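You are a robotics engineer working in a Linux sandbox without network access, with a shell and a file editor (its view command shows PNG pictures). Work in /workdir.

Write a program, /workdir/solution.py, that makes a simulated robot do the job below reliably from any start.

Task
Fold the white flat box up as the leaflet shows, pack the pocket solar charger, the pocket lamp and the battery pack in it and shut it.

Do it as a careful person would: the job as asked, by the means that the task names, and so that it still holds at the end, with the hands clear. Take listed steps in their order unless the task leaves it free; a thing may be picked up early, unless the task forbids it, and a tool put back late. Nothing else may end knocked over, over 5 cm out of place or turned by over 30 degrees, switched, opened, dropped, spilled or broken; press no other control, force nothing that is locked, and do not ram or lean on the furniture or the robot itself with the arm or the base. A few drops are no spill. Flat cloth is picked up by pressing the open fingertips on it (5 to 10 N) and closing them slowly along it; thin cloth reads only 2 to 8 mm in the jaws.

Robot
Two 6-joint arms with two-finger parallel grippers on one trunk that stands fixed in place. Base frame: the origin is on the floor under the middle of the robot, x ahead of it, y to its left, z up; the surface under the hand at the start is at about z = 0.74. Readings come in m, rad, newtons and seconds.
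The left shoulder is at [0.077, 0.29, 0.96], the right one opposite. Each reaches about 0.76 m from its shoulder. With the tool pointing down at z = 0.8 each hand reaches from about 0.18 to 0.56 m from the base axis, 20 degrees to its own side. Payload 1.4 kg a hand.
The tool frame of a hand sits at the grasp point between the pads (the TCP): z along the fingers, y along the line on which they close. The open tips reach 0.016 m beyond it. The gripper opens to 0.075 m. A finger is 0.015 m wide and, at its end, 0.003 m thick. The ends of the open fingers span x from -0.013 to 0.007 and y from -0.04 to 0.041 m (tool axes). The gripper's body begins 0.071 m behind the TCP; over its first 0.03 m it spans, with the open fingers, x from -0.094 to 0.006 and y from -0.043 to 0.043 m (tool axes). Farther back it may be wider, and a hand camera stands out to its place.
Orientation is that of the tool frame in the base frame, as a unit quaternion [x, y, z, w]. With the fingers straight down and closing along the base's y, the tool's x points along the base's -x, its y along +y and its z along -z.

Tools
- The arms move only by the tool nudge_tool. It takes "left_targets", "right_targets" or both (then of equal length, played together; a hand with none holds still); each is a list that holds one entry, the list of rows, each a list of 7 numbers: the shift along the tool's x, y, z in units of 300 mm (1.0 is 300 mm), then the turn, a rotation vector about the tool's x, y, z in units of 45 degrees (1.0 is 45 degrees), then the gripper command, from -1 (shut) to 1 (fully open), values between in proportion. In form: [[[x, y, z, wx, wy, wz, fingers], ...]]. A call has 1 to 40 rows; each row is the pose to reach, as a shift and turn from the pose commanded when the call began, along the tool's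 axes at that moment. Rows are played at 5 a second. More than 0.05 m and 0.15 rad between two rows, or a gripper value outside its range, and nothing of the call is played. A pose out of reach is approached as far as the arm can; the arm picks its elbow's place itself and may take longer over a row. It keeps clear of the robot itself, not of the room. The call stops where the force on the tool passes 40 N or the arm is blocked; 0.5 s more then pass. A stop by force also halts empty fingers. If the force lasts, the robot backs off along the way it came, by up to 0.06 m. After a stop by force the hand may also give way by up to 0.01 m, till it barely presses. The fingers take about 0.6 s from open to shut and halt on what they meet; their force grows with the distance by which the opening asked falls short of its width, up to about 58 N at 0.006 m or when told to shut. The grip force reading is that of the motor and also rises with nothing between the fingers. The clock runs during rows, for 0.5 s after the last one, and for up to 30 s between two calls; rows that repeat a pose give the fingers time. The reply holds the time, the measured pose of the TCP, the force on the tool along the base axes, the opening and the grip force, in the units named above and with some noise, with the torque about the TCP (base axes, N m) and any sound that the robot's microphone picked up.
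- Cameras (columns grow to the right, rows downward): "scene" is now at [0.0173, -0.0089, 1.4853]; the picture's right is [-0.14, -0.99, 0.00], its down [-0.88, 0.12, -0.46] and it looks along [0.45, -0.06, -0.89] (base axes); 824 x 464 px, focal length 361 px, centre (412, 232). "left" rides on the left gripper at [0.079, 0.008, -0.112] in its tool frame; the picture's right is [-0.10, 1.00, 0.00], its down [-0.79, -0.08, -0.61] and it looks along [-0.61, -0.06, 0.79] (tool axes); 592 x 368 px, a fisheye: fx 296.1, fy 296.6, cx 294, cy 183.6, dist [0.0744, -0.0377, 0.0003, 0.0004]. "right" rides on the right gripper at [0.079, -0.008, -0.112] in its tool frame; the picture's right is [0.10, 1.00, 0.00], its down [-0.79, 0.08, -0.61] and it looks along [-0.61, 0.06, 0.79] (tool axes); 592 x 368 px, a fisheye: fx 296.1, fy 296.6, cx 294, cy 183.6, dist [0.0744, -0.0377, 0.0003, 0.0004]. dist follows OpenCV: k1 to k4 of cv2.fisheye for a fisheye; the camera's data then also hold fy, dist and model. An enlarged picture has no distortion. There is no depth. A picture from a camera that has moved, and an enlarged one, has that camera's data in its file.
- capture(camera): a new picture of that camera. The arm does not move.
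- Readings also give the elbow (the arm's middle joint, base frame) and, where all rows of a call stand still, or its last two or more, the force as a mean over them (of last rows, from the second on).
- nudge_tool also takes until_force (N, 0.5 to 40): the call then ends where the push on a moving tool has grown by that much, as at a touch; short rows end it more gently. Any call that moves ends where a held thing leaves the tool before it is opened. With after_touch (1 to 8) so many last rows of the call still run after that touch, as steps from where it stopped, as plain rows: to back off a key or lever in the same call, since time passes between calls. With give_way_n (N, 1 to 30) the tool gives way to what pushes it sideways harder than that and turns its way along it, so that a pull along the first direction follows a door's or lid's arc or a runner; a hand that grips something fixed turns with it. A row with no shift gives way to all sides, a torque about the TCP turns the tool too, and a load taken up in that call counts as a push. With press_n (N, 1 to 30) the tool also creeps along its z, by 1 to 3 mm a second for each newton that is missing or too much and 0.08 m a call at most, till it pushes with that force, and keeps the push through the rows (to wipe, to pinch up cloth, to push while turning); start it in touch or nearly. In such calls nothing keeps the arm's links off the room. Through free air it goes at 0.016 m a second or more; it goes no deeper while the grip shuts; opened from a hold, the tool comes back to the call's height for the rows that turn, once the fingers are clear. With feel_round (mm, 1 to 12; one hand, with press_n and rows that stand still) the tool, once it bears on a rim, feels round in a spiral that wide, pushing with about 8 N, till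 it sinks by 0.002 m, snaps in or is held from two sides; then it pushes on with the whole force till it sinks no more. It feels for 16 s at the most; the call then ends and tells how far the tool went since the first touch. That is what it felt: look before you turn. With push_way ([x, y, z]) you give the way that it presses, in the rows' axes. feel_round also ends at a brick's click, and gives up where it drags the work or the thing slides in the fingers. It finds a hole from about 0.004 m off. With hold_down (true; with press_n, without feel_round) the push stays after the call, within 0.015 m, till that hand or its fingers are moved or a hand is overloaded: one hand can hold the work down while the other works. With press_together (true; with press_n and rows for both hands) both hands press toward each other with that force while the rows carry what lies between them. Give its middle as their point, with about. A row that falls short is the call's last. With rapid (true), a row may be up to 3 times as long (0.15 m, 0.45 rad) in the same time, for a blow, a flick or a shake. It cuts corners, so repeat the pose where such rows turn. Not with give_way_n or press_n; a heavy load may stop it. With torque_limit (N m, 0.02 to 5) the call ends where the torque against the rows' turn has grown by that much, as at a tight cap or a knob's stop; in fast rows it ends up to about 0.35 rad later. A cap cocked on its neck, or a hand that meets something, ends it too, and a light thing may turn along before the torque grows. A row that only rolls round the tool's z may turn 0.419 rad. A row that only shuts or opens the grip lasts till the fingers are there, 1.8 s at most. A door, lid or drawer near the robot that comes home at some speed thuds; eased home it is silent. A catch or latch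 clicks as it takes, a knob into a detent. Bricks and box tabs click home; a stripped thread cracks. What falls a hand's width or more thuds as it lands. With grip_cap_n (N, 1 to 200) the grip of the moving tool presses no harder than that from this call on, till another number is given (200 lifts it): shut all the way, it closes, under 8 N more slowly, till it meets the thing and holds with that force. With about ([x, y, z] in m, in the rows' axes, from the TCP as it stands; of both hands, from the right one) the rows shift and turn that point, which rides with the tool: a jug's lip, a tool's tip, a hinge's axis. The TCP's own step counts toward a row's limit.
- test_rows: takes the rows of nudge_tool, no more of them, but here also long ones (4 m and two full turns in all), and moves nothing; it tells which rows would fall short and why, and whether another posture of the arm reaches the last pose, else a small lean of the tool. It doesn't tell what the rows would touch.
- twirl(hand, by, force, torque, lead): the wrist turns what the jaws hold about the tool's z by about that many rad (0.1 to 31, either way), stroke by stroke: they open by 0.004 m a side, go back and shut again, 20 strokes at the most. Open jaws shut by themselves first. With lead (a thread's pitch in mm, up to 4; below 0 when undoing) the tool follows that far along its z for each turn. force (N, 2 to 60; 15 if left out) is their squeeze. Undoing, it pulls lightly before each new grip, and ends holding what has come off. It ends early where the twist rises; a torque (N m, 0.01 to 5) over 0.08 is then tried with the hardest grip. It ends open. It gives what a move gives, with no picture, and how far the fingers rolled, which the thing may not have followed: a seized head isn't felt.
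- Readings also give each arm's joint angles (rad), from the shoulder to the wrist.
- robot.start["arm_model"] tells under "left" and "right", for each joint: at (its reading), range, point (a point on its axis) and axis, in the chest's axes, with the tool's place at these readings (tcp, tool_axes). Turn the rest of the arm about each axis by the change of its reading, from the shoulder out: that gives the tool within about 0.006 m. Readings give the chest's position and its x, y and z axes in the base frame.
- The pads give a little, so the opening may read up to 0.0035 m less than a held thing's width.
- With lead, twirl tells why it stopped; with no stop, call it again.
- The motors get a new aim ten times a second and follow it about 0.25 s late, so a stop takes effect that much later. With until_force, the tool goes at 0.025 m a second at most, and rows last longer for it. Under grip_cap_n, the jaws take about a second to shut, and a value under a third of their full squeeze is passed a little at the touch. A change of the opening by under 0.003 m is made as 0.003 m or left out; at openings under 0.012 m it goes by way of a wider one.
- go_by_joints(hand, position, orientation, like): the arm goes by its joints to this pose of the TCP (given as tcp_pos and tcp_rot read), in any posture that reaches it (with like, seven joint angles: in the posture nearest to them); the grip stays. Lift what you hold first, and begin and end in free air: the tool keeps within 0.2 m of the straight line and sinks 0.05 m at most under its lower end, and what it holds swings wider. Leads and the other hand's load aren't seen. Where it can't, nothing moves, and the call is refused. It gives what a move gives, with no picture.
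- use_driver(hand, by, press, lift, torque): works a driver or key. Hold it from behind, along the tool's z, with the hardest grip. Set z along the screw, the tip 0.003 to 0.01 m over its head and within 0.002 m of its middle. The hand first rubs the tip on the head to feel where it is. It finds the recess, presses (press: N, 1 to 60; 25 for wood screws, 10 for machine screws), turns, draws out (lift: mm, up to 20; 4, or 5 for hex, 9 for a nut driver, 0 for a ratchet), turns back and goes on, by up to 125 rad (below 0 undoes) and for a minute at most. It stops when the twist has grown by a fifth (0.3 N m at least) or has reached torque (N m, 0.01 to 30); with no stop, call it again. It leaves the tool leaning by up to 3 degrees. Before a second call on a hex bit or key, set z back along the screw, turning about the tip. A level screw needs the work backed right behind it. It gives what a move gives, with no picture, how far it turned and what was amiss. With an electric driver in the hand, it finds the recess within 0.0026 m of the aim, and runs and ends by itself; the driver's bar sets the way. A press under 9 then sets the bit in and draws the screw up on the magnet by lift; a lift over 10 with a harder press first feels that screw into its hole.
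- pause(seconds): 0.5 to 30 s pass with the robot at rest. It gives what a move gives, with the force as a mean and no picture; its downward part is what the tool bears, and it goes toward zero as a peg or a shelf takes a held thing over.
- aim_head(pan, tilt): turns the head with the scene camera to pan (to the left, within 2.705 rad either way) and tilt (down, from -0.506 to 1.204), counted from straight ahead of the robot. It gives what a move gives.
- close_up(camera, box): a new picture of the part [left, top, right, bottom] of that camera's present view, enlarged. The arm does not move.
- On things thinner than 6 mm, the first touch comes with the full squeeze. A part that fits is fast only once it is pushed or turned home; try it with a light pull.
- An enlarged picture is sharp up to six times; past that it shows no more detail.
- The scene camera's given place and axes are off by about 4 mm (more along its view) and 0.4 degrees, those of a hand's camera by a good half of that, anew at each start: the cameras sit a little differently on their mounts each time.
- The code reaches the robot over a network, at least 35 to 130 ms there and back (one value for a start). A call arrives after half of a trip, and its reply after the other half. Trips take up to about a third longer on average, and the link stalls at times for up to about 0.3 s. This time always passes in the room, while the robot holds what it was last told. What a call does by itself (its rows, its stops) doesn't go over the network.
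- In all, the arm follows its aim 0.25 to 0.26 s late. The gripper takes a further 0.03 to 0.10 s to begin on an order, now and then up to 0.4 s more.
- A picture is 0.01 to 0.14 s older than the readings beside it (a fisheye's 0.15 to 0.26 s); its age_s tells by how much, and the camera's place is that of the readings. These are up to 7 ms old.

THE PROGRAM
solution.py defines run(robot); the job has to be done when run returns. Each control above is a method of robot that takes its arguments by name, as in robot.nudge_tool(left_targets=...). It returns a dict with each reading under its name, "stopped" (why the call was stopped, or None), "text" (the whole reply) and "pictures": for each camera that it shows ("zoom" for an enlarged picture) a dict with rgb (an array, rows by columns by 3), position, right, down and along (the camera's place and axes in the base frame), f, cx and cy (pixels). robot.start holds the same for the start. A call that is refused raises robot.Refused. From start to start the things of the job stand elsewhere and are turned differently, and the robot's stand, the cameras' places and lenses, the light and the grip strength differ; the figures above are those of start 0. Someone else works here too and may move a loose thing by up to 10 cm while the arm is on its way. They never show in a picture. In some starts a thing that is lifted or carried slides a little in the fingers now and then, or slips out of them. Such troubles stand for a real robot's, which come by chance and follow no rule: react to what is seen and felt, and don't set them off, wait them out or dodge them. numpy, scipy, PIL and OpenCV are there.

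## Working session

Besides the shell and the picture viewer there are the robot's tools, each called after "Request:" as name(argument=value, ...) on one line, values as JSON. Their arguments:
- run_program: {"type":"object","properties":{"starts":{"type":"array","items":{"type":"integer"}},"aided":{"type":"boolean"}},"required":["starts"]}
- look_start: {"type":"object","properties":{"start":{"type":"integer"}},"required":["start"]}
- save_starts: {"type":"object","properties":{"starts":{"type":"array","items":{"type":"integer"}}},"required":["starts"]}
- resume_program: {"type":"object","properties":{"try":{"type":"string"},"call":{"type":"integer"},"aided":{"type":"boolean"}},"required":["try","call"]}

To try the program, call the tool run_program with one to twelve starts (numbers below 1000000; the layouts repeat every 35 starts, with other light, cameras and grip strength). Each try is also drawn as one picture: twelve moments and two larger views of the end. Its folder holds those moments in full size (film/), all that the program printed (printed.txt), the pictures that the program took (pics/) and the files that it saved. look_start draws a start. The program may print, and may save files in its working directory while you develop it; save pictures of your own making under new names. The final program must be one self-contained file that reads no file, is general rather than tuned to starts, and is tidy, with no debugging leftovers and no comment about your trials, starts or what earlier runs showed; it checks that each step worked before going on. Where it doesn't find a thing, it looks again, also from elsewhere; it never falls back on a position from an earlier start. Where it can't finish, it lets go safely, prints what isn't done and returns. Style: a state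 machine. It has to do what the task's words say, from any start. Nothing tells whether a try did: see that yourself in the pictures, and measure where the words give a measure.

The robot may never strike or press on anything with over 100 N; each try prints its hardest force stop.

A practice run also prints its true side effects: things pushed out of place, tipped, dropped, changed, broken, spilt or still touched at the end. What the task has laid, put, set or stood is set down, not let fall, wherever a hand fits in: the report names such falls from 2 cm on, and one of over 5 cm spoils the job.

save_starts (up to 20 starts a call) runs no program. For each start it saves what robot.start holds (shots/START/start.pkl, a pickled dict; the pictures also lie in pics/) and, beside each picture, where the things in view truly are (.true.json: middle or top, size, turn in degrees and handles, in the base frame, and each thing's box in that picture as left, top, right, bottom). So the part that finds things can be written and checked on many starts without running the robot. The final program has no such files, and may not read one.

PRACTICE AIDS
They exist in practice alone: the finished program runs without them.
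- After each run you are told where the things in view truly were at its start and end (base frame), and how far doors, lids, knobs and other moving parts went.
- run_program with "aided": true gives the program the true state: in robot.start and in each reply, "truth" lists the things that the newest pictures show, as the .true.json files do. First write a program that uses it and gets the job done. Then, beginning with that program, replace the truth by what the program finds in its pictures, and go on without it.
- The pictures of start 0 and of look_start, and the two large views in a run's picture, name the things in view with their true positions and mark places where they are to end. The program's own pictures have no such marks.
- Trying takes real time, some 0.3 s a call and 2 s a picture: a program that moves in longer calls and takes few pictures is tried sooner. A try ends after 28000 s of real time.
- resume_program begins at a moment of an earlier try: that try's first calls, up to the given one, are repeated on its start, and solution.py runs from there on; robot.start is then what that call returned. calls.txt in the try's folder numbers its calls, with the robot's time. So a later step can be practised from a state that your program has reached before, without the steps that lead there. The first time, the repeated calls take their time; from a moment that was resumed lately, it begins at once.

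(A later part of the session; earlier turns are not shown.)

```bash
cd /workdir; cat parts/20_skills.py
```

```text
# ---------------------------------------------------------------------------------------------------- the skills
# A skill is a list of beats in the frame of the box. One hand works and the other may hold.

class Beat:
    """Ways for the working and the holding hand, played together, and what follows them.

    step: the longest stride. settle: the hands are in free air and correct their place. wait: seconds for a crease
    to take its set. jaws: the least and the most that the moved hand's jaws must read. leave: that hand goes to rest.
    when: a test of the hands and the moved arm, without which the beat is left out.
    """

    def __init__(self, work=(), hold=(), step=45, settle=False, wait=0, jaws=None, leave=False, when=None):
        self.ways = ([Way(*w) for w in work], [Way(*w) for w in hold])
        self.step, self.settle, self.wait, self.jaws = step, settle, wait, jaws
        self.leave, self.when = leave, when

    def but(self, work, hold):
        return Beat(work, hold, self.step, self.settle, self.wait, self.jaws, self.leave, self.when)


def clicked(hands, _):
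    return hands.clicked


def not_clicked(hands, _):
    return not hands.clicked


def jammed(hands, arm):
    """Whether the tabs have caught on the floor short of their slots."""
    return not hands.clicked and arm.width > 11.2


def lagging(_, arm):
    """Whether friction holds the fingertip back from where it is pushed along the table."""
    return (arm.aim.p - arm.tip()[0]) @ unit(arm.aim.force * (1, 1, 0)) > 3.5


def within(frame, beats):
    return [b.but(*map(frame.ways, b.ways)) for b in beats]


def on_side(side, beats):
    """Skills are written for the box's right side (-1) and mirrored for its left (1)."""
    return within(Frame(0, 0, 0, side), beats)


def by_holder(beats):
    return [b.but(*b.ways[::-1]) for b in beats]


def to_follow(beats):
    """Beats that count when a place is chosen for a skill, but are left to the next skill."""
    return [Beat(*beat.ways, leave=beat.leave, when=lambda *_: False) for beat in beats]


def still(rows, gap=None, force=(0, 0, 0)):
    return [(None, None, gap, force)] * rows


def drop(R, gap, down=(0, 0, -1)):
    """How far the lowest corner of the fingers lies under their middle."""
    return max(down @ R @ (x, y, 0) for x in (-13, 7) for y in (-gap / 2 - 3, gap / 2 + 3))


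def set_of(bent):
    """The angle that a crease springs back to."""
    return 0.62 * (bent - 12)


CARD, DOUBLE_WALL, EAR = (1.0, 4.5), (8.1, 12.5), (36.8, 41)
LIGHTLY = 7.4
# The tabs meet their slots only at just the right squeeze. Each stroke: opening, starting height, rows of pause.
SEATING_STROKES = ((9.4, 14, 1), (8.8, 14, 1), (9.2, 10, 3), (8.2, 14, 1), (9.6, 14, 3), (7.6, 14, 1),
                   (8.7, 10, 3), (0, 14, 1), (9.6, 10, 1), (9, 14, 3), (8.4, 10, 1), (7.4, 10, 3))


class Grip(namedtuple("Grip", "take carry let")):
    """The beats that take hold of something, the pose that carries it, and the beats that let it go."""

    def slant(self):
        return round(np.degrees(np.arccos(min(-self.carry.R[2, 2], 1))))


def grip_on_side(side, grip):
    return Grip(on_side(side, grip.take), Frame(0, 0, 0, side).ways([grip.carry])[0], on_side(side, grip.let))


def ear_grip(R):
    """One fingertip pushes against the edge of the flat back ear, which puts the other just over the slit beside it."""
    def outer_finger(v, z, lean, force=(0, 0, 0)):
        return vec(74 + 12 * R[0, 2], v, z + drop(R, 0)) + rx(lean) @ vec(0, 20, 0), rx(lean) @ R, 40, force

    p = vec(74, -119.8, drop(R, 0))
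    take = [Beat([outer_finger(-147, 90, 8), outer_finger(-147, 12, 8)], settle=True),
            Beat([outer_finger(-147, 0, 8, up(-push)) for push in range(4)], step=4),
            Beat([outer_finger(-131, 0, 8, (0, 1.8, -2.5))], step=3),
            *[Beat([outer_finger(-131, 0, 8, (0, push, -1.5))] * 2, when=lagging) for push in (1.9, 2.7, 3.8, 5.2)],
            Beat([outer_finger(-130, 0, 4, (0, 1.8, -4)), outer_finger(-129, 0, 1.5, (0, 1.8, -7))]
                 + [outer_finger(-129, 0, -1, (0, 1.5, -10))] * 3 + still(3, 35.5, up(-8)), jaws=EAR)]
    return Grip(take, Way(p + up(1), R, 35.5, up(-1)), [Beat([(p, None, 42), (), (), (p + up(90),)])])


def wall_grip(u, v, R, jaws):
    """A pinch on an upright wall of the tray."""
    p, shut = vec(u, v, 27), LIGHTLY * (jaws == DOUBLE_WALL)
    take = [Beat([(p + up(70), R, 36), (p + up(32),)], settle=True), Beat([(p,)] + still(4, shut), step=16, jaws=jaws)]
    return Grip(take, Way(p + up(1.5), R, shut), [Beat([(p,), ()] + still(3, 36) + [(p + up(70),)])])


def ear_grips(sides):
    return [grip_on_side(side, ear_grip(tool(heading, tilt)))
            for side in sides for heading in (0, 180) for tilt in (12, 28, 3, 42)]


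def side_grips(sides):
    return [grip_on_side(side, wall_grip(0, -97, tool(heading, tilt), CARD))
            for side in sides for heading in (0, 180) for tilt in (5, 28)]


def front_grips():
    return [wall_grip(-53, v, tool(heading, tilt), DOUBLE_WALL)
            for v in (-60, 60) for heading in (-90, 90) for tilt in (5, 28)]


def pinch_fold(start, top, heading, tilt):
    """Bend a pinched panel, whose crease is the x axis and which lies toward -y when flat, and let it go."""
    def at(angle, gap=0, push=2):
        return (0, -16 * cosd(angle), 1.5 + 16 * sind(angle)), tool(heading, tilt, 90 - angle), gap, up(-push)

    def arc(a, b):
        return np.linspace(a, b, int(abs(b - a) / 15) + 2)[1:]

    rest = set_of(top) + 2
    return [Beat([at(a) for a in arc(start, top)], wait=2.5),
            Beat([at(a, 0, 1) for a in arc(top, rest)] + [at(rest, 0, 0), at(rest, 30, 0), ()]
                 + [((0, -60 * cosd(rest), 60 * sind(rest)),), ((0, -60 * cosd(rest), 100),)])]


def prise_side(R):
    """Lift a flat side by its back ear. The outer finger then holds the ear down while the inner leaves the slit."""
    crease, grip = vec(0, -96.5, 1.5), ear_grip(R)

    def rolled(a):
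        return crease + rx(-a) @ (grip.carry.p - crease - up(1)), rx(-a) @ R, grip.carry.gap, up(-1)

    def in_slit(a, z, gap):
        return vec(74, -99.5, z) + rx(-a) @ vec(0, -gap / 2, drop(R, 0)), rx(-a) @ R, gap

    return grip.take + [
        Beat([rolled(a) for a in (0, 13, 26, 39, 52)], wait=2),
        Beat([in_slit(52, 2, gap) for gap in (41, 41, 41, 36, 31, 27, 27)]),
        Beat([in_slit(a, z, 27) for a, z in ((40, 2), (30, 2), (20, 2), (10, 4), (10, 4), (0, 8), (0, 8), (-8, 12))]),
        Beat([in_slit(-8, 60, 27)], step=25)]


def fold_side(heading, tilt, holder, flat):
    """With the floor held down, get under a side and push it far enough over to stand."""
    floor, crease, R = vec(-30, 55, 3), vec(0, -96.5, 1.5), tool(heading, tilt, 35)
    holder, low = ry(tilt * cosd(heading)) @ rx(-22) @ tool(holder), 3 + drop(R, 0)

    def pushed(a, push):
        n = vec(0, sind(a), cosd(a))
        return crease + 33 * vec(0, -cosd(a), sind(a)) - 4.5 * n, R, 0, push * n

    return (prise_side(tool(heading, tilt)) if flat else []) + [
        Beat([((0, -165, 85), tool(heading, tilt, 15), 0), ((0, -165, low + 6), R)],
             [(floor + (0, 30, 95), holder, 0), (floor + up(12),)], settle=True),
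        Beat([((0, -160, low),)], [(floor,), (floor, None, 0, (0, -2, -12))], step=4),
        Beat([((0, -131, low),)] + [pushed(a, 3) for a in range(30, 140, 15)] + [pushed(150, p) for p in (7, 11, 14)],
             step=12, wait=4.5),
        Beat([pushed(a, 0) for a in (145, 120, 90)] + [((0, -125, 40),), ((0, -125, 95), tool(heading, tilt, 15))],
             [(floor,), (floor,), (floor + (0, 30, 95),)], step=25)]


def fold_ears(grip, angles, tilt):
    """With the other side held, take each ear by its faces and turn it round its crease. End -1 is the front."""
    beats = by_holder(grip.take + [Beat([(*grip.carry[:3], up(-5))])])
    for end, start in angles.items():
        def at(a, gap, z=27):
            along = vec(end * cosd(a), sind(a), 0)
            return vec(end * 53.2, -97, z) + 36 * along, tool(90 + end * (90 + a), tilt), gap

        beats += [Beat([at(start, 40, 90), at(start, 40, 58)], settle=True),
                  Beat([at(start, 40)] + still(4, 0), step=16, jaws=CARD),
                  Beat([at(a, 0) for a in np.linspace(start, 152, 14)[1:]], wait=4),
                  Beat([at(a, 0) for a in (136, 120, 105, 90)] + [at(90, 24)] * 3 + [at(90, 24, 90)])]
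    return beats + by_holder(grip.let)


def roll_front(wall, bend, grip, tilt, press):
    """Raise the front wall, roll its top and the inner wall over the ears and squeeze the tabs up to their slots.

    The wall starts at the angle wall, with the inner wall bent against it by bend. The finger nearer to the lid
    does the rolling. It backs off once, so that the ears, which the roll pushes inward, spring back. A wall that
    has been rolled before is set upright by the other finger.
    """
    def hand(lean):
        return ry(-lean) @ tool(-90, tilt)

    def far_finger(p, lean, force, gap):
        return p - (gap / 2 + 1.5) * vec(cosd(lean), 0, sind(lean)), hand(lean), gap, force

    def rolled(a, b, gap, off=0):
        r, push, lean = (np.interp(a + b, (58, 88, 120, 140, 180), along)
                         for along in ((31.5, 24.5, 27, 29, 32), (2.6, 3, 5, 5.5, 6), (30, 30, 26, 24, 4)))
        n = vec(sind(a + b), 0, cosd(a + b))
        p = vec(-56.5 - 48.5 * cosd(a) - r * cosd(a + b), 0, 1.5 + 48.5 * sind(a) + r * sind(a + b))
        return far_finger(p - (2.5 + off) * n, lean, push * n * (off == 0), gap)

    def pressed(*ways, lean=0):
        return [far_finger(vec(u, 0, z), lean, up(-push), gap) for u, z, push, gap in ways]

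    def squeezed(*gaps):
        return [((gap / 2 - 58, 0, low), None, gap, up(-5)) for gap in gaps]

    def near_finger(a, lean, gap, off=0, push=0):
        n = vec(sind(a), 0, cosd(a))
        p = vec(-56.5 - 34 * cosd(a), 0, 1.5 + 34 * sind(a)) - (2 + off) * n
        return p + gap / 2 * vec(cosd(lean), 0, sind(lean)), hand(lean), gap, (2.5 + push / 4) * n * (off == 0) - up(push)

    def seat(gap, height, pause):
        stroke = [((-53, 0, low + height - 4 * k), None, gap, up(-3.5 * k)) for k in [0] * pause + [1, 2, 3, 4, 4]]
        return [Beat(still(2) + [((-53, 0, low + height), None, 16)] * 3 + stroke, when=not_clicked),
                Beat(still(2) + pressed((-31, 20, 0, 27), (-27, 10, 3, 31)) + squeezed(25, 20, 15, 9, 9), step=4, when=jammed)]

    floor, holder = vec(12, 0, 3) + 12 * unit(press[:, 0] * (1, 1, 0)), ry(30) @ press
    graze, low = 3 + drop(hand(35), 0), 7 + drop(hand(0), 0)
    flat, jaws = wall + bend < 18, 44 * (rolled(wall, bend, 44, 18)[0][2] > 22)
    rise = [rolled(a, bend, jaws) for a in (12, 24, 36, 48, 58) if a > wall]
    roll = [Beat(rise or [rolled(wall, bend, jaws)], step=14),
            Beat([rolled(max(wall, 60 + gap / 20), bend, max(gap, jaws)) for gap in (8, 16, 25, 34, 44)]),
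            Beat([rolled(max(wall, a), bend, 44) for a in (73, 86)] + [rolled(90, max(bend, 10), 44)], step=8),
            Beat([rolled(92, max(bend, b), 44 + b / 20) for b in (28, 48, 70, 90, 90)], step=6),
            Beat(pressed((-23, 42, 8, 48), *[(-23, 38, 9, 48)] * 3), step=6),
            Beat(pressed((-27, 50, 4, 48), lean=14) + pressed(*[(-30, 56, 3, 49)] * 2, lean=22), step=6),
            Beat([near_finger(90, 24, 44, push=3)] * 2, step=6),
            Beat([near_finger(90, 12, 43, push=6)] + pressed((-20, 34, 8, 42)), step=4),
            Beat(pressed((-20, 26, 9, 41), (-20, 20, 9, 40)), step=4),
            Beat(pressed((-23, 16, 7, 35), (-27, 12, 6, 30)) + squeezed(25, 20, 15, 15), step=4, jaws=(0, 21))]
    if flat:
        begin = by_holder(grip.take) + [
            Beat([((-180, -15, 100), hand(35), 0), ((-178, -15, 20),)], [(grip.carry.p + up(38),)], settle=True),
            Beat([((-170, -15, graze),), ((-138, -10, graze),)], step=10),
            Beat((), [grip.carry], step=10)] + by_holder(grip.let)
    elif wall + bend < 135:
        p, R = rolled(wall, bend, jaws, 18)[:2]
        begin = [Beat([(p + (-25, 0, 60), R, jaws), (np.maximum(p, (-np.inf, 0, 12)),)], settle=True)]
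    else:
        p, R = near_finger(wall, 36, 56, 9)[:2]
        begin = [Beat([(p - 70 * R[:, 2], R, 56), (p - 30 * R[:, 2],)], settle=True)]
        push = np.interp(bend, (85, 115), (6, 3))
        roll = [Beat([(p,)] + [near_finger(a, 36, 56) for a in (wall, 45 + wall / 2, 90)], step=8),
                Beat([near_finger(90, lean, gap) for lean, gap in ((24, 50), (12, 42), (0, 36))], step=6),
                Beat(pressed((-25, 32, push, 34), (-29, 27, push, 30)), step=4),
                Beat(pressed((-35, 22, push + 1, 24), (-40, 17, push + 2, 19)), step=4),
                Beat(squeezed(15, 15), step=4, jaws=(0, 21))]
    return begin + within(Frame(5 * flat, 0, 0), [
        Beat((), [(floor + (15, 0, 85), holder, 0), (floor + up(10),)], settle=not flat),
        Beat((), [(floor,), (floor, None, 0, (-4, 0, -20))], step=4),
        *roll,
        *[beat for stroke in SEATING_STROKES for beat in seat(*stroke)],
        Beat(still(2) + [((-53, 0, low + 8), None, 24)] * 3 + [((-53, 0, 80),)]),
        Beat((), [(floor,), (floor + (20, 0, 90),)], leave=True),
        *press_front(0, tool(-90 + 50 * np.sign(tilt), tilt), 25, clicked)])


def press_front(v, R, height=50, when=None):
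    """Press on the top of the locked front wall, which sinks its tabs fully into their slots."""
    edge = vec(-49, v, 49)
    return [Beat([(edge + up(height), R, 0), (), (edge + up(7),)], settle=True, when=when),
            Beat([(edge,)] + still(4, 0, up(-24)), step=4, when=when),
            Beat([(edge,), (edge + up(50),)], step=20, when=when)]


def fold_edge(grip, crease, top, heading, tilt):
    """One hand lifts the tray, so that the other gets a wing or the flap between its jaws and can bend it."""
    R = tool(heading, tilt, 42)
    low = 4.5 + drop(R, 54)
    beats = [Beat([((0, -62, 95), tool(heading, tilt, 20), 54), ((0, -58, low), R)], settle=True),
             Beat([((0, -12, low),)], step=12),
             Beat([(None, None, gap) for gap in (40, 28, 16, 0, 0)], jaws=(1, 16)),
             Beat([((0, -16 * sind(42), 1.5 + 16 * cosd(42)),)], step=8)]
    reach, slide, close, lower = within(crease, beats)
    return (by_holder(grip.take)
            + [reach.but(reach.ways[0], [(grip.carry.p + up(27),)]), slide, close,
               lower.but(lower.ways[0], [(grip.carry.p - up(2),)]), Beat((), grip.let[0].ways[0], leave=True)]
            + within(crease, pinch_fold(48, top, heading, tilt)))


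def on_lid(a, r, v, depth):
    """A point r from the lid's crease and depth under the lid, with the back wall up and the lid bent by a."""
    return vec(56.5, v, 46.5) + r * vec(-sind(a), 0, cosd(a)) + depth * into_lid(a)


def into_lid(a):
    return vec(-cosd(a), 0, -sind(a))


def down_lid(a):
    return vec(sind(a), 0, -cosd(a))


def astride(a, v, push, squeeze=0, bear=0, gap=62, roll=18):
    """One finger on the lid at v, the other down beside its right wing. Bearing on the crease keeps the tray put."""
    R = turn(np.radians(roll) * down_lid(a)) @ tool(0, 55 - 0.6 * a)
    return on_lid(a, 68, v, -3) + R[:, 1] * gap / 2, R, gap, push * into_lid(a) + bear * down_lid(a) + (0, squeeze, 0)


def raise_lid(state, flap, tilt, plate_lean):
    """Raise the back wall and the lid, and squeeze the wings in between the sides."""
    back_crease, wall, holder = vec(56.5, 0, 1.5), vec(-15, 96.5, 35), tool(180, 54)

    def behind(lean):
        return ry(lean) @ tool(-90, tilt)

    def by_flap(a, gap, out=0):
        p = vec(148.1, 0, 0) + (17 + out) * vec(cosd(flap), 0, sind(flap))
        return back_crease + ry(-a) @ p, behind(90 - flap - a), gap, ry(-a) @ up(1.5 * (a > 0))

    def under_lid(a):
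        n = vec(-sind(a), 0, cosd(a))
        return back_crease + (110 * cosd(a), -50, 110 * sind(a)) - 5 * n, behind(40), 0, 1.5 * n

    def plate(a, v, squeeze=0):
        R = turn(-np.radians(np.interp(v, (95, 118), (14, 2))) * down_lid(a)) @ tool(180, plate_lean)
        return on_lid(a, 64, v, 16), R, 0, squeeze * ((0, -1, 0) + 0.5 * down_lid(a))

    away = -holder[:, 2]
    over_wall = [(wall + 30 * away + up(50), holder, 30), (wall + 30 * away,)]
    hold_wall = Beat((), [(wall,)] + still(4, 0) + still(2, 0, up(-9)), step=12, jaws=CARD)
    behind_lid = (on_lid(12, 66, -50, -3), behind(40), 0, 2 * into_lid(12))
    lift = [((180, -50, 14),)] + [under_lid(a) for a in (15, 30, 45, 60, 75, 90)]
    beyond = [((250, -50, 140), behind(30), 0), ((250, -50, 14), behind(40))]
    if state == "open":
        beats = [
            Beat([(by_flap(0, 36, 45)[0] + up(40), behind(90 - flap), 36), by_flap(0, 36, 34)], over_wall, settle=True),
            hold_wall,
            Beat([by_flap(0, 36)] + [by_flap(0, 0)] * 4, jaws=CARD),
            Beat([by_flap(a, 0) for a in (12, 24, 36, 50)], step=30, wait=1.5),
            Beat([by_flap(36, 0), by_flap(26, 0)] + [by_flap(26, 36)] * 3 + [by_flap(26, 36, 45)] + beyond, step=35)]
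    elif state == "half raised":
        beats = [Beat(beyond, over_wall, settle=True), hold_wall]
    else:
        beats = [Beat([((120, -50, 200), behind(40), 0), ((120, -50, 105),)], over_wall, settle=True), hold_wall]
    return beats + [
        Beat(lift * (state != "raised") + [behind_lid], step=20),
        Beat([astride(24, -52, 2, gap=gap, roll=-6) for gap in (0, 20, 40, 62)], step=20),
        Beat([astride(30, -52, 2.5, 0, 1)], wait=3),
        Beat([astride(26, -52, 1.5, 0, 1)],
             [(wall,)] + still(3, 24) + [(wall + 30 * away,), ((-50, 118, 76), plate(26, 118)[1])]),
        Beat((), [((-50, 124, 80), None, 0)] * 2),
        Beat((), [plate(26, 120)], step=20, settle=True),
        Beat([astride(26, -40, 1.5, 2, 1)] + [astride(28, -30, 2, 4.2, 2)] * 2,
             [plate(26, 107, 2)] + [plate(28, 96, 4.2)] * 2, step=6),
        *[Beat([astride(a, -29, 3, 5, 2)], [plate(a, 95, 5)], step=4) for a in (36, 45, 54, 62)],
        Beat([astride(64, -40, 3.5), astride(66, -52, 3.5)], [plate(62, 107), plate(62, 118)], step=10),
        Beat([astride(79, -52, 4, 0, 1)], [((-45, 125, 80),), ((-45, 135, 130),)], step=10, wait=3),
        Beat((), [()], leave=True),
        Beat([astride(50, -52, 0), ((20, -85, 150),)], step=12, leave=True)]


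def tuck_flap(top, front):
    """One hand steadies the lid while the other bends the flap under it. They lead it in behind the front wall.

    First a fingertip goes up along the front wall, to lift a flap that has gone down outside it.
    """
    def press(a, push, off=0):
        return on_lid(a, 72, -10, -1.5 - drop(top, 0, into_lid(a)) - off), top, 0, push * into_lid(a)

    def tuck(a, bend, r, push, clear=3):
        p = on_lid(a, 103, 10, 0) + r * vec(-sind(a + bend), 0, cosd(a + bend)) - clear * into_lid(a + bend)
        return np.maximum(p, (-np.inf, 0, 55)), front, 0, push * into_lid(min(a + bend, 172))

    bends = (80, 25, 0), (95, 27, 1.5), (115, 29, 3), (134, 30, 4), (134, 30, 4)
    lift = [((u, 10, z), None, 0, (push, 0, 0)) for u, z, push in ((-60, 22, 0.7), (-60, 50, 0.7), (-55, 58, 0), (-51, 70, 0))]
    return [Beat([(press(46, 0, 15)[0] + up(45), top, 0), press(46, 0, 15)],
                 [((-110, 10, 130), front, 0), ((-92, 10, 22),)], settle=True),
            Beat([press(46, 0), press(55, 0)], step=8),
            Beat((), lift, step=7),
            Beat([press(55, 1.5)], [((-84, 10, 74),), tuck(55, 55, 22, 0, 14)], step=15),
            Beat([press(55, push) for push in (1.5, 1.5, 2, 2.5, 2.5)], [tuck(55, *bent) for bent in bends], step=4, wait=2),
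            *[Beat([press(a - 2, 3)], [tuck(a, bend, r, 4)], step=4)
              for a, bend, r in ((66, 132, 28), (73, 128, 22), (81, 120, 12))],
            Beat((), [((-80, 10, 66),), ((-100, 10, 120),)], leave=True),
            Beat([press(85, 3), press(90, 4), (None, None, 0, (-2, 0, -7.5))], step=6, wait=3),
            Beat([press(90, 0), press(90, 0, 90)], step=20)]
```

```bash
cd /workdir; cat parts/40_see.py; cat parts/25_play.py; cat parts/15_box.py
```

```text
# ---------------------------------------------------------------------------------------------------- the seeing

def cut_edges():
    """For the panels whose corrugated edge shows when they stand: points on that edge and their outward normals."""
    edges = {}
    for name, panel in PANELS.items():
        if name.endswith(("side", "ear", "inner wall", "wing", "flap")):
            outline, points = np.array(panel.outline), []
            for a, b in zip(outline, np.roll(outline, -1, 0)):
                outward = unit(b - a)[::-1] * (1, -1)
                outward *= np.sign(outward @ (a - outline.mean(0)))
                if outward @ np.cross((*panel.axis, 0), up(-1))[:2] > -0.5 and not (name.endswith("side") and abs(outward[0]) > 0.5):
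                    n = int(np.linalg.norm(b - a) / 3)
                    points += [(*p, THICKNESS / 2, *outward, 0) for p in np.linspace(a, b, 2 * n + 1)[1::2]]
            edges[name] = np.hsplit(np.array(points), 2)
    return edges


CUT_EDGES = cut_edges()
FACES = {name: np.array([(*p, z) for z in (0.8, THICKNESS) for p in panel.outline]) for name, panel in PANELS.items()}


def climb(score, x, steps, rounds):
    """The best place near x, by ever smaller steps along each axis."""
    x, steps, best = np.array(x, float), np.array(steps, float), score(x)
    for _ in range(rounds):
        for _ in range(5):
            before = best
            for step in np.r_[np.diag(steps), -np.diag(steps)]:
                value = score(x + step)
                if value > best:
                    x, best = x + step, value
            if best == before:
                break
        steps /= 2
    return x, best


def box_candidates(view, angles, count=3):
    """Poses at which the box, a bright shape on dark ground, fits the picture best."""
    pixels = view.pixels(PLAN)
    light = cv2.copyMakeBorder(sample(tones(view.rgb), pixels)[..., 0], 60, 60, 60, 60, cv2.BORDER_REPLICATE)
    shapes, fits = outlines(angles).values(), []
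    for yaw in range(-180, 180, 5):
        shape = np.zeros((121, 121), np.uint8)
        for outline in shapes:
            paint(shape, (outline @ rz(yaw).T)[:, 1::-1] / CELL + 60, 1)
        ring = cv2.dilate(shape, np.ones((7, 7))) - shape
        lining = shape - cv2.erode(shape, np.ones((7, 7)))
        fit = cv2.matchTemplate(light, np.float32(lining / lining.sum() - ring / ring.sum()), cv2.TM_CCORR)
        fit *= view.shows(pixels) & (np.linalg.norm(PLAN, axis=-1) < 900)
        fits.append((fit.max(), *PLAN.reshape(-1, 3)[fit.argmax(), :2], yaw))
    chosen = []
    for _, *pose in sorted(fits, reverse=True):
        if all(abs(wrap(pose[2] - other[2])) > 25 for other in chosen):
            chosen.append(pose)
    return chosen[:count]


def colours(view, box):
    """The tones of the table around the flat blank, and those of the blank."""
    picture = tones(view.rgb)
    ring, lining = (view.pixels(box.outer(RIM + k * RIM_NORMALS)) for k in (16, -12))
    around = sample(picture, ring[view.shows(ring)])
    table = np.median(around[around[:, 1] >= np.percentile(around[:, 1], 35)], 0)
    return table, np.median(sample(picture, lining[view.shows(lining)]), 0)


def item_candidates(view, table, hidden, name, near=None):
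    """The places where something of a thing's colour and shape lies in full view, and how well each fits."""
    item, found = ITEMS[name], []
    own, corners = np.array(item.colour, bool), block(item.size, -1)
    balanced = view.rgb * np.exp(vec(1, 0, -1) * (table[1] - 0.1) / 2 - table[0])
    vivid = balanced[..., own].min(-1) - balanced[..., ~own].max(-1) > item.strength
    mask = cv2.morphologyEx(np.uint8(vivid & (hidden == 0)), cv2.MORPH_CLOSE, np.ones((5, 5)))
    for outline in cv2.findContours(mask, cv2.RETR_EXTERNAL, cv2.CHAIN_APPROX_SIMPLE)[0]:
        hull = np.float32(cv2.convexHull(outline)[:, 0])
        middle, sides, yaw = cv2.minAreaRect(np.float32(view.ground(hull, item.size[2] / 2)[:, :2]))
        size = sides[0] * sides[1] / (item.size[0] * item.size[1])
        if size < 0.3 or (size > 2.2 and not near) or not view.shows(hull, 1).all():
            continue

        def overlap(pose):
            model = cv2.convexHull(np.float32(view.pixels(Frame(*pose).outer(corners))))
            shared = cv2.intersectConvexConvex(model, hull)[0]
            return shared / (cv2.contourArea(model) + cv2.contourArea(hull) - shared)

        starts = [near.pose] if near else [(*middle, yaw), (*middle, yaw + 90)]
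        pose, fit = max((climb(overlap, start, (4, 4, 8), 5) for start in starts), key=lambda f: f[1])
        found.append((Frame(*pose), fit))
    return found


class Sight:
    """A picture of the head camera, read for where it shows card and where bare table."""

    def __init__(self, view, table, white, arms, room):
        self.view, self.table, self.white = view, table, white
        self.hidden = np.zeros(view.rgb.shape[:2], np.uint8)
        for balls in arms:
            sizes = (Arm.RADII + 14) * view.focal[0] / np.maximum((balls - view.place) @ view.axes[:, 2], 50)
            for pixel, size in zip(np.clip(view.pixels(balls), -9999, 9999), sizes):
                cv2.circle(self.hidden, tuple(map(int, pixel)), int(size), 1, -1)
        paint_hull(self.hidden, view.pixels(np.maximum(PLATFORM, (60, -np.inf, 0))), 1)
        clear = self.hidden == 0
        if room:
            ground = view.ground(np.stack(np.meshgrid(*map(np.arange, view.size)), -1))
            clear &= lookup((room.inside > 5) & (distance_from(room.taken) > 5), ground)
        light, blue = np.moveaxis((tones(view.rgb) - table) / (white - table), -1, 0)
        self.card = np.float32(np.clip(4 * np.maximum(light, 0.85 * blue) - 2.1, -1, 1) * clear)
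        brown = white[1] - tones(view.rgb, 1.3)[..., 1]
        self.brown = np.float32(np.clip(brown / 0.25, 0, 1) * (brown < 0.8) * (self.hidden == 0))

    def ignore(self, items):
        for name, frame in items.items():
            for image in (self.card, self.brown):
                paint_hull(image, self.view.pixels(frame.outer(block(ITEMS[name].size, 4))), 0)
        return self

    def in_view(self):
        pixels = self.view.pixels(PLAN)
        return self.view.shows(pixels) & (sample(self.hidden, pixels) == 0)

    def bare_table(self):
        """The cells of the plan that have the table's colour."""
        light, blue = np.moveaxis(sample(tones(self.view.rgb, 1.2), self.view.pixels(PLAN)) - self.table, -1, 0)
        contrast = self.table[1] - self.white[1]
        return self.in_view() & (-0.7 < light) & (light < 0.36) & (-0.42 * contrast < blue) & (blue < 0.16)

    def silhouette(self, frame, moves):
        mask = np.zeros(self.card.shape, np.uint8)
        for name, face in FACES.items():
            paint_hull(mask, self.view.pixels(frame.outer(face @ moves[name][0].T + moves[name][1])), 1)
        return mask

    def score(self, pose, moves):
        """Square millimetres of card under the model, less those of table, plus its cut edges that are seen."""
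        frame, view = Frame(*pose), self.view
        mask = self.silhouette(frame, moves)
        area = cv2.mean(self.card, mask)[0] * cv2.countNonZero(mask) * ((frame.origin - view.place) @ view.axes[:, 2] / view.focal[0]) ** 2
        points = frame.outer(np.concatenate([p @ moves[name][0].T + moves[name][1] for name, (p, _) in CUT_EDGES.items()]))
        normals = np.concatenate([n @ moves[name][0].T for name, (_, n) in CUT_EDGES.items()]) @ frame.axes.T
        facing = np.clip(2 * normals @ unit(view.place - frame.origin), 0, 1)
        return area + 24 * facing @ sample(self.brown, view.pixels(points))

    def agreement(self, pose, angles):
        """The share of the band along the model's outline that looks as it should."""
        mask = self.silhouette(Frame(*pose), hinges(angles))
        band = (cv2.dilate(mask, np.ones((13, 13))) > cv2.erode(mask, np.ones((13, 13)))) & (self.card != 0)
        return np.mean((self.card[band] > 0) == (mask[band] > 0)) if band.sum() > 600 else np.nan

    def place_box(self, pose, angles, coarse=8):
        moves = hinges(angles)
        return climb(lambda x: self.score(x, moves), pose, (coarse, coarse, coarse / 3), int(np.log2(coarse)) + 2)

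    def fit_box(self, pose, guesses, free):
        """The pose and the free angles that fit best, starting from the best of some guesses at the angles."""
        (pose, _), angles = max(((self.place_box(pose, angles), angles) for angles in guesses), key=lambda fit: fit[0][1])
        for name in free:
            trials = ({**angles, name: angle} for angle in (angles[name], *range(-30 * ("ear" in name), 130, 3)))
            angles = max(trials, key=lambda trial: self.score(pose, hinges(trial)) - 0.5 * abs(trial[name] - angles[name]))
        x, _ = climb(lambda x: self.score(x[:3], hinges({**angles, **dict(zip(free, x[3:]))})),
                     (*pose, *(angles[name] for name in free)), (2, 2, 0.7, *[4] * len(free)), 3)
        return x[:3], {**angles, **dict(zip(free, x[3:]))}


class Eyes:
    """The head camera, and what it has last seen of the box and the three things."""

    GAZES = ((-0.3, 1.1), (0.25, 1.1), (-0.85, 1.1), (-0.3, 0.85))

    def __init__(self, hands):
        self.hands, self.correction, self.gaze = hands, np.zeros((2, 3)), None
        self.wide = self.colours = self.room = self.box = None
        self.angles, self.items, self.doubted = dict(FLAT), {}, {}

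    def view(self, picture):
        view = View(picture)
        return view.moved((self.correction @ view.axes.T).ravel())

    def sight(self, picture, arms=None):
        return Sight(self.view(picture), *self.colours, arms or self.hands.figures(), self.room)

    def capture(self, gaze):
        if gaze != self.gaze:
            self.hands.call("aim_head", pan=gaze[0], tilt=gaze[1])
        self.gaze, self.wide = gaze, self.hands.call("capture", camera="scene")["pictures"]["scene"]
        return self.wide

    def close_up(self, points, margin):
        wide = self.view(self.wide)
        pixels = wide.pixels(np.concatenate([points + (x, y, 0) for x in (-margin, margin) for y in (-margin, margin)]))
        half = wide.size * np.clip((np.ptp(pixels, axis=0) / wide.size).max(), 0.2, 1) / 2
        middle = np.clip((pixels.min(0) + pixels.max(0)) / 2, half, wide.size - half)
        box = [int(edge) for edge in (*(middle - half), *(middle + half))]
        return self.sight(self.hands.call("close_up", camera="scene", box=box)["pictures"]["zoom"])

    def find_blank(self):
        """Find the flat blank anew. Its known shape also tells how the camera sits on its mount."""
        for gaze in self.GAZES:
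            wide, fits = self.view(self.capture(gaze)), []
            for pose in box_candidates(wide, FLAT):
                self.colours = colours(wide, Frame(*pose))
                sight = self.sight(self.wide)
                pose = sight.place_box(pose, FLAT)[0]
                fits.append((sight.agreement(pose, FLAT), *pose))
            for _, *pose in sorted(np.nan_to_num(fits).tolist(), reverse=True):
                self.box = Frame(*pose)
                self.colours = colours(wide, self.box)
                sight = self.close_up(self.box.outer(RIM), 25)
                self.box = Frame(*sight.place_box(pose, FLAT, 4)[0])
                by, _, share = align(sight.view, self.box, sight.hidden, (6, 0.01), (12, 8, 4, 2.5, 2))
                if share > 0.7:
                    self.correction = self.correction + by.reshape(2, 3) @ sight.view.axes
                    return
        raise Trouble("the flat box is not to be seen")

    def loose(self):
        """The outlines of what may be moved."""
        return ([self.box.outer(outline) for outline in outlines(self.angles).values()]
                + [frame.outer(block(ITEMS[name].size)) for name, frame in self.items.items()])

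    def in_tray(self, frame):
        return (abs(self.box.inner(frame.outer(block((60, 25, 0))))[:, :2]) < (54, 97)).all()

    def on_lid(self, frame):
        return (abs(self.box.inner(frame.origin)[:2] - (120, 0)) < (55, 88)).all()

    def box_lies_at(self, box):
        """What lies in the tray or on the open lid goes along with the box."""
        for name, frame in self.items.items():
            if self.in_tray(frame) or self.on_lid(frame):
                place = box.outer(self.box.inner(frame.origin))
                self.items[name] = Frame(*place[:2], frame.pose[2] + box.pose[2] - self.box.pose[2])
        self.box = box

    def spot(self, sight, names, least):
        """Note where the sight shows the things, and return those that it does not show."""
        missing = []
        for name in names:
            expected = self.items.get(name, self.box).origin
            found = [(fit - np.linalg.norm(frame.origin - expected) / 1000, frame)
                     for frame, fit in item_candidates(sight.view, sight.table, sight.hidden, name)
                     if fit > (0.4 if self.in_tray(frame) else least) and np.linalg.norm(frame.origin - expected) < 600]
            if found:
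                self.items[name] = max(found, key=lambda f: f[0])[1]
            else:
                missing.append(name)
        return missing

    def find_items(self, names):
        """Look closely where the things were, then over the whole table, then all round with the hands aside."""
        def missing_from_close(names):
            known = [self.items[name].origin for name in names if name in self.items]
            return self.spot(self.close_up(np.array(known), 70), names, 0.8) if known else names

        names, usual = missing_from_close(names), self.gaze
        for hand, gazes in ((None, [usual]), ("right", self.GAZES), ("left", self.GAZES)):
            if names and hand:
                self.hands.stand_aside(hand)
            for gaze in gazes:
                if names:
                    self.spot(self.sight(self.capture(gaze)), names, 0.7)
                    names = missing_from_close(names)
        if self.gaze != usual:
            self.capture(usual)
        if names:
            raise Trouble("the %s is not to be seen" % names[0])

    def find_box(self, guesses, free):
        """Fit the box's pose and free angles where it was, or else wherever it is. Gives the sight that showed it."""
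        pose, fits = self.box.pose, []
        for gaze in (None, self.gaze, *self.GAZES):
            if gaze:
                wide = self.sight(self.capture(gaze)).ignore(self.items)
                starts = [(start, angles) for angles in guesses for start in box_candidates(wide.view, angles)]
                starts = [start for start in starts
                          if start[1]["back wall"] < 55 or cosd(start[0][2] - self.box.pose[2]) > 0]
                starts += [(self.box.pose + (x, y, 0), guesses[0]) for x in (-60, 0, 60) for y in (-60, 0, 60)]
                pose = max((wide.place_box(*start) for start in starts), key=lambda fit: fit[1])[0]
            sight = self.close_up(Frame(*pose).outer(np.concatenate([footprint(angles) for angles in guesses])), 25)
            pose, angles = sight.ignore(self.items).fit_box(pose, guesses, free)
            fits.append((np.nan_to_num(sight.agreement(pose, angles)), sight, pose, angles))
            if fits[-1][0] > 0.85:
                break
        agreement, sight, pose, angles = max(fits, key=lambda fit: fit[0])
        if agreement < 0.75:
            raise Trouble("the box is not to be seen")
        self.box_lies_at(Frame(*pose[:2], wrap(pose[2])))
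        self.angles = angles
        return sight

    def doubt(self, name, frame):
        """Break off over a thing that seems moved, unless a good look has already shown that this is just where it is."""
        before, self.doubted[name] = self.doubted.get(name), frame
        if not before or np.linalg.norm(before.origin - frame.origin) > 4 or abs(sind(before.pose[2] - frame.pose[2])) > 0.07:
            raise Trouble("the %s seems to have been moved" % name)

    def confirm_box(self):
        """With the hands over the box, see that it still lies where it was."""
        sight = self.close_up(self.box.outer(footprint(self.angles)), 25).ignore(self.items)
        if sight.agreement(self.box.pose, self.angles) < 0.72:
            self.doubt("box", self.box)

    def confirm_item(self, name, calibration):
        """With a hand over a thing, see through that hand's camera just where it lies."""
        hand, frame = calibration.arm.name, self.items[name]
        view, _ = calibration.view(self.hands.call("capture", camera=hand)["pictures"][hand])
        seen, fit = max(item_candidates(view, np.median(calibration.tables, 0), 0, name, frame),
                        key=lambda found: found[1], default=(frame, 0))
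        if fit < 0.6 or np.linalg.norm(seen.origin - frame.origin) > 16 or (fit > 0.85 and abs(seen.pose[2] - frame.pose[2]) > 15):
            self.doubt(name, frame)
            return frame
        return seen if fit > 0.85 else frame


def item_grip(size, tilt, heading, skew=None):
    """A grip on a thing that lies along its frame's x axis. With a skew it is a stretch for the thing's near end."""
    width, slack = size[0 if heading % 180 else 1], abs(skew or 0) * 0.8
    R = tool(heading + (skew or 0), tilt)
    u, z = (9 - tilt / 4, 4 + max(drop(R, 0) - 2, 0)) if skew is None else (10, 6 + drop(R, 0))
    p, wide = rz(heading) @ vec(u, (skew or 0) * -0.14, z), min(width + 22 + slack, 75)
    take = [Beat([(p + up(75), R, wide), (p + up(40),)], settle=True),
            Beat([(p,)] + still(4, width - 5), step=12, jaws=(width - 4.5, width + 2.5 + slack))]
    return Grip(take, Way(p + up(28), R, width - 5),
                [Beat([(p + up(12),), (p + up(2 if skew is None else 0),), ()], step=8),
                 Beat(still(3, min(width + 7 + slack, 75)) + [(p + up(75),)], step=25)])


# ---------------------------------------------------------------------------------------------------- the hands

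class Hands(Body):
    """Plays skills, and finds ways through free air between them."""

    def __init__(self, robot):
        super().__init__(robot)
        self.room = None

    def sweep(self, hand, q, stops, gap):
        """Fingertip poses along which the joints turn evenly from stop to stop, never dipping between them."""
        arm, ways = self.arms[hand], []
        for stop in stops:
            goal, low = arm.posture(stop.p, stop.R)[0], min(arm.true_tip(q)[0][2], stop.p[2])
            for share in np.linspace(0, 1, int(abs(goal - q).max() / 0.12) + 2)[1:-1]:
                p, R = arm.true_tip(q + share * (goal - q))
                ways.append(Way(np.maximum(p, (-np.inf, -np.inf, low)), R, gap))
            ways.append(Way(stop.p, stop.R, gap))
            q = goal
        return ways

    def route(self, hand, goal, over=110):
        """The ways from where a hand is to a pose, over the things on the table and clear of the other arm."""
        arm, other = self.arms[hand], self.arms[OTHER[hand]].figure()
        here = arm.aim
        if np.linalg.norm((goal.p - here.p)[:2]) < 40 and np.linalg.norm(turn_of(here.R.T @ goal.R)) < 0.5:
            return [goal]
        ends = [Way(np.maximum(w.p, (-np.inf, -np.inf, over)), w.R) for w in (here, goal)]
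        ends = [high if arm.posture(high.p, high.R)[1] > 1 else w for high, w in zip(ends, (here, goal))]
        first, last = arm.posture(ends[0].p, here.R)[0], arm.posture(*ends[1][:2])[0]

        def midway(share, rise=0, pull=0, swerve=0):
            p, R = arm.true_tip(first + share * (last - first) + swerve)
            return Way(np.maximum(p, (-np.inf, -np.inf, over)) + up(rise) - pull * unit((p - arm.points[0]) * (1, 1, 0)), R)

        bends = itertools.product((((0.25, 0.75), 0), ((0.25, 0.75), 60), ((0.45, 0.95), 30), ((0.05, 0.55), 30)),
                                  (50, 100, 0, 160, 220, -50))
        swerves = np.random.default_rng(0).normal(size=(200, 6)) * np.linspace(0.15, 0.5, 200)[:, None]
        detours = itertools.chain([[]], ([midway(share, rise, pull) for share in shares] for (shares, rise), pull in bends),
                                  ([midway(share, swerve=swerve) for share in (0.2, 0.7)] for swerve in swerves),
                                  [[arm.rest()]])
        best = None
        for tried, detour in enumerate(detours):
            ways = [Way(ends[0].p, here.R)] + self.sweep(hand, first, detour + ends[1:], goal.gap)
            p, R = np.array([w.p for w in ways]), np.array([w.R for w in ways])
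            _, joints, corners = arm.posture(p, R)
            balls, slack = arm.balls(p, R, 50, corners), joints.min() - min(joints[0], joints[-1], 0)
            room = min(apart(balls, other).min() - 10, 10 * slack if slack > -0.3 else -np.inf,
                       self.room.clearance(balls).min() if self.room else np.inf)
            if best is None or room > best[0] + 3:
                best = room, ways
            if best[0] > (12 if tried < 24 else 0):
                break
        if best[0] < -15:
            raise Trouble("the %s hand finds no free way" % hand)
        return best[1] + [goal]

    def go(self, hand, goal):
        ways = self.route(hand, goal)
        self.arms[hand].parked = False
        self.move({hand: ways})
        self.arms[hand].anchor()

    def stand_aside(self, hand):
        for swing in (35, 78):
            self.go(hand, self.arms[hand].aside(swing))

    def park(self, *hands):
        for hand in hands or HANDS:
            arm = self.arms[hand]
            if arm.aim.p[2] > 310:
                self.go(hand, arm.aside(40))
            if not arm.parked:
                self.go(hand, arm.rest())
                arm.parked = True

    def let_go(self):
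        """Wherever the hands are: stop pushing, open what they hold and draw them back."""
        busy = {h: arm for h, arm in self.arms.items() if not arm.parked}
        for arm in busy.values():
            arm.restart()
        if busy:
            self.move({h: [Way()] * 2 + [Way(gap=max(arm.gap, arm.width + 24 * (arm.width > 0.8)))] * 4
                       for h, arm in busy.items()})
        for hand in 2 * sorted(busy, key=lambda h: -busy[h].aim.p[2]):
            with contextlib.suppress(Trouble):
                self.draw_back(hand)

    def draw_back(self, hand):
        p, R = self.arms[hand].aim[:2]
        if p[2] < 95:
            back = p - 35 * R[:, 2]
            self.move({hand: [Way(back), Way(np.maximum(back, (-np.inf, -np.inf, 100)))]}, 20)
        self.park(hand)

    def play(self, beats, worker, check=None):
        """Play a skill. The check is made as soon as a hand has settled over its work."""
        for beat in beats:
            ways = {h: w for h, w in zip((worker, OTHER[worker]), beat.ways) if w}
            arm = self.arms[next(iter(ways))]
            if beat.when and not beat.when(self, arm):
                continue
            for hand, (first, *_) in ways.items():
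                if self.arms[hand].parked:
                    self.go(hand, first)
            self.move(ways, beat.step)
            if beat.settle:
                self.settle(list(ways))
                if check:
                    check = check()
            if beat.wait:
                self.wait(beat.wait)
            if beat.jaws and not beat.jaws[0] <= arm.width <= beat.jaws[1]:
                raise Trouble("the %s jaws read %.1f mm" % (arm.name, arm.width))
            if beat.leave:
                self.park(arm.name)


# ---------------------------------------------------------------------------------------------------- the box

Panel = namedtuple("Panel", "parent pivot axis outline")
SIDES = {-1: "right", 1: "left"}


def both_halves(half):
    return half + [(u, -v) for u, v in half[::-1]]


def make_panels():
    """The blank as it lies flat. Each panel turns up about its crease, and parents come before their children."""
    panels = {
        "floor": Panel(None, (0, 0), (0, 0), both_halves([(-56.5, 96.5), (56.5, 96.5)])),
        "front wall": Panel("floor", (-56.5, 0), (0, 1), both_halves([(-101.5, 97.8), (-61.5, 97.8), (-56.5, 96.5)])),
        "wall top": Panel("front wall", (-101.5, 0), (0, 1), both_halves([(-108.4, 93.2), (-101.5, 93.2)])),
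        "inner wall": Panel("wall top", (-108.4, 0), (0, 1), both_halves(
            [(-150.3, 35.5), (-153.3, 37.8), (-153.3, 68.6), (-150.3, 71), (-150.3, 90.5), (-108.4, 93.2)])),
        "back wall": Panel("floor", (56.5, 0), (0, -1), both_halves([(56.5, 96.1), (101.5, 96.1)])),
        "lid": Panel("back wall", (101.5, 0), (0, -1), both_halves([(101.5, 92), (204.6, 92)])),
        "flap": Panel("lid", (204.6, 0), (0, -1), both_halves([(204.6, 87), (241.5, 75.2)]))}
    for side, name in SIDES.items():
        def half(*outline):
            return [(u, side * v) for u, v in outline[::side]]

        wall = name + " side"
        panels[wall] = Panel("floor", (0, side * 96.5), (side, 0),
                             half((-53.5, 96.5), (-53.5, 141.5), (53.5, 141.5), (53.5, 96.5)))
        panels[name + " front ear"] = Panel(wall, (-53.2, 0), (0, 1), half(
            (-53.2, 100.2), (-110.8, 100.2), (-110.8, 129.5), (-91.5, 139.5), (-53.2, 139.5)))
        panels[name + " back ear"] = Panel(wall, (53.2, 0), (0, -1), half(
            (53.2, 139.5), (85.5, 139.5), (105, 129.5), (105, 100.2), (53.2, 100.2)))
        panels[name + " wing"] = Panel("lid", (0, side * 92), (side, 0), half(
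            (108, 92), (109.5, 99), (113.8, 106), (122.5, 114.2), (133.2, 121.1), (148.2, 128.7), (183, 128.7), (197.5, 92)))
    return panels


PANELS = make_panels()
FLAT = dict.fromkeys(PANELS, 0.0)
SLOTS = [[(u, side * v) for u, v in ((-51.5, 34.8), (-46.8, 34.8), (-46.8, 71.4), (-51.5, 71.4))] for side in SIDES]
THICKNESS = 3.0


def hinges(angles):
    """For each panel, the turn and the shift that take it from the flat blank to its folded place."""
    moves = {None: (np.eye(3), np.zeros(3))}
    for name, panel in PANELS.items():
        R, t = moves[panel.parent]
        step, pivot = turn(np.radians(angles[name]) * vec(*panel.axis, 0)), vec(*panel.pivot, THICKNESS / 2)
        moves[name] = R @ step, t + R @ (pivot - step @ pivot)
    return moves


def outlines(angles, height=THICKNESS / 2):
    """The corners of each panel in the box's frame. Height 0 is the card's outer face."""
    moves = hinges(angles)
    return {name: np.insert(np.array(panel.outline, float), 2, height, 1) @ moves[name][0].T + moves[name][1]
            for name, panel in PANELS.items()}


def footprint(angles):
    """Points all along the panels' outlines."""
    points = np.concatenate([np.linspace(a, b, int(np.linalg.norm(b - a) / 30) + 2)
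                             for outline in outlines(angles).values() for a, b in zip(outline, np.roll(outline, -1, 0))])
    return points[np.unique(np.round(points / 12), axis=0, return_index=True)[1]]


Item = namedtuple("Item", "size colour strength slot")
ITEMS = {"solar charger": Item((70, 48, 16), (0, 1, 0), 0.07, -51),
         "lamp": Item((70, 34, 18), (1, 1, 0), 0.45, 5),
         "battery pack": Item((69, 38, 19), (0, 0, 1), 0.3, 56)}


def block(size, margin=0):
    """Points around the foot and the top of a thing that lies on the table."""
    u, v = size[0] / 2 + margin, size[1] / 2 + margin
    outline = both_halves([(-u, 1), (-u, v - 3), (3 - u, v), (-u / 3, v), (u / 3, v), (u - 3, v), (u, v - 3), (u, 1)])
    return np.array([(*p, z) for p in outline for z in (2, size[2] - 1)])
```

```bash
cd /workdir/runs/186_start253; grep -n -E "^==|TROUBLE|seen" trace.txt | cut -c1-190 | head -100
```

```text
5:  seen #41 [377.  -28.  -66.5]  
8:  seen #70 [377.  -28.  -66.5]  
10:== Sl42:b(620,200) #70 t110 [377.  -28.  -66.5] 
18:  seen #85 [377.  -28.  -66.5]  
19:== Hr(457,-68,174) #85 t134 [377.  -28.  -66.5] 
25:TROUBLE #93 the right jaws read 35.2 mm
26:== recover #93
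28:  seen #97 [378.  -28.  -66.7]  
29:== Hr(438,-68,173) #97 t164 [378.  -28.  -66.7] 
35:TROUBLE #105 the right jaws read 35.2 mm
36:== recover #105
38:  seen #109 [384.  -25.5 -65.3]  
39:== Sl15:s(520,200) #109 t193 [384.  -25.5 -65.3] 
47:  seen #124 [383.5 -25.  -65.3]  
48:== Sr30:l(280,-420) #124 t221 [383.5 -25.  -65.3] 
56:  seen #141 [383.5 -25.5 -65.3]  
57:== Hr(404,-6,-5) #141 t261 [383.5 -25.5 -65.3] 
63:TROUBLE #149 the right jaws read 35.2 mm
64:== recover #149
66:  seen #154 [390.  -22.  -64.3]  
67:== Hr(410,-2,-14) #154 t285 [390.  -22.  -64.3] 
73:TROUBLE #162 the right jaws read 35.5 mm
74:== recover #162
76:  seen #167 [399.5 -18.  -62.7]  
77:== Hr(420,-18,-13) #167 t308 [399.5 -18.  -62.7] 
83:TROUBLE #175 the right jaws read 35.2 mm
84:== recover #175
86:  seen #180 [399.5 -18.  -62.7]  
87:== Hr(420,-18,-13) #180 t333 [399.5 -18.  -62.7] 
95:  seen #193 [415.5 -14.  -11.2]  
96:== rs/r14 #193 t357 [415.5 -14.  -11.2] 17
112:  seen #219 [414.5 -11.   -9.3] rs82 rfe-9 rbe-7 
113:== ls/l16 #219 t412 [414.5 -11.   -9.3] 16
128:  seen #244 [414.  -16.5 -11.5] ls85 lfe-8 lbe-9 
129:== Hl(414,24,-31) #244 t469 [414.  -16.5 -11.5] 
135:  seen #255 [412.5  21.5 -31.3]  
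136:== re/r11 #255 t490 [412.5  21.5 -31.3] 9
151:  seen #283 [413.5  20.5 -31.2] rfe86 rbe90 
152:== Hr(414,-100,59) #283 t560 [413.5  20.5 -31.2] 
158:  seen #294 [412.  -96.5  57.7]  
159:== le/l5 #294 t584 [412.  -96.5  57.7] 8
174:  seen #322 [412.5 -96.5  57.5] lfe87 lbe90 
175:== li/r7 #322 t654 [412.5 -96.5  57.5] 23
203:  seen #359 [415.  -90.   57.7] fw87 wt97/91 iw91 
204:== lw/l15 #359 t724 [415.  -90.   57.7] 24
216:  seen #380 [423.5 -95.   56.8] lw41 
217:== f/l12 #380 t778 [423.5 -95.   56.8] 16
229:  seen #401 [419.5 -95.5  56.2] fl78 
230:== Hl(380,104,-64) #401 t827 [419.5 -95.5  56.2] 
236:  seen #412 [381. 101. -64.]  
237:== rw/r9 #412 t853 [381. 101. -64.] 29
249:  seen #434 [383.5 100.  -62.5] rw53 
250:== sc/l20 #434 t897 [383.5 100.  -62.5] 
259:  seen #451 [383.5 100.  -62.5]   s(6 -50 -0)
260:== l/r13 #451 t924 [383.5 100.  -62.5] 
269:  seen #467 [383.5 100.  -62.5]   s(6 -50 -0) l(4 8 3)
270:== bp/l20 #467 t954 [383.5 100.  -62.5] 
279:  seen #483 [383.5 100.  -62.5]   s(5 -50 -0) l(4 8 2) b(4 60 -2)
280:== l/r6 #483 t981 [383.5 100.  -62.5] 17
308:  seen #529 [382.5 100.  -71.2] bw51 lid36 fl74/78 box(-5 0 1|0) s(5 -50 -0) l(4 8 2) b(4 60 -2)
309:== l/r6 #529 t1086 [382.5 100.  -71.2] 1
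334:  seen #572 [385.  111.  -76.5] bw51 lid36/41 fl74/78 box(3 0 -1|0) s(5 -50 -0) l(4 8 2) b(4 60 -2)
335:== l/r6 #572 t1187 [385.  111.  -76.5] 1
360:TROUBLE #615 the box is not to be seen
361:== recover #615
368:TROUBLE #630 the box is not to be seen
369:== recover #630
376:TROUBLE #645 the box is not to be seen
377:== recover #645
384:TROUBLE #660 the box is not to be seen
385:== recover #660
392:TROUBLE #675 the box is not to be seen
393:== recover #675
400:TROUBLE #690 the box is not to be seen
401:== recover #690
408:TROUBLE #705 the box is not to be seen
409:== recover #705
416:TROUBLE #720 the box is not to be seen
417:== recover #720
```

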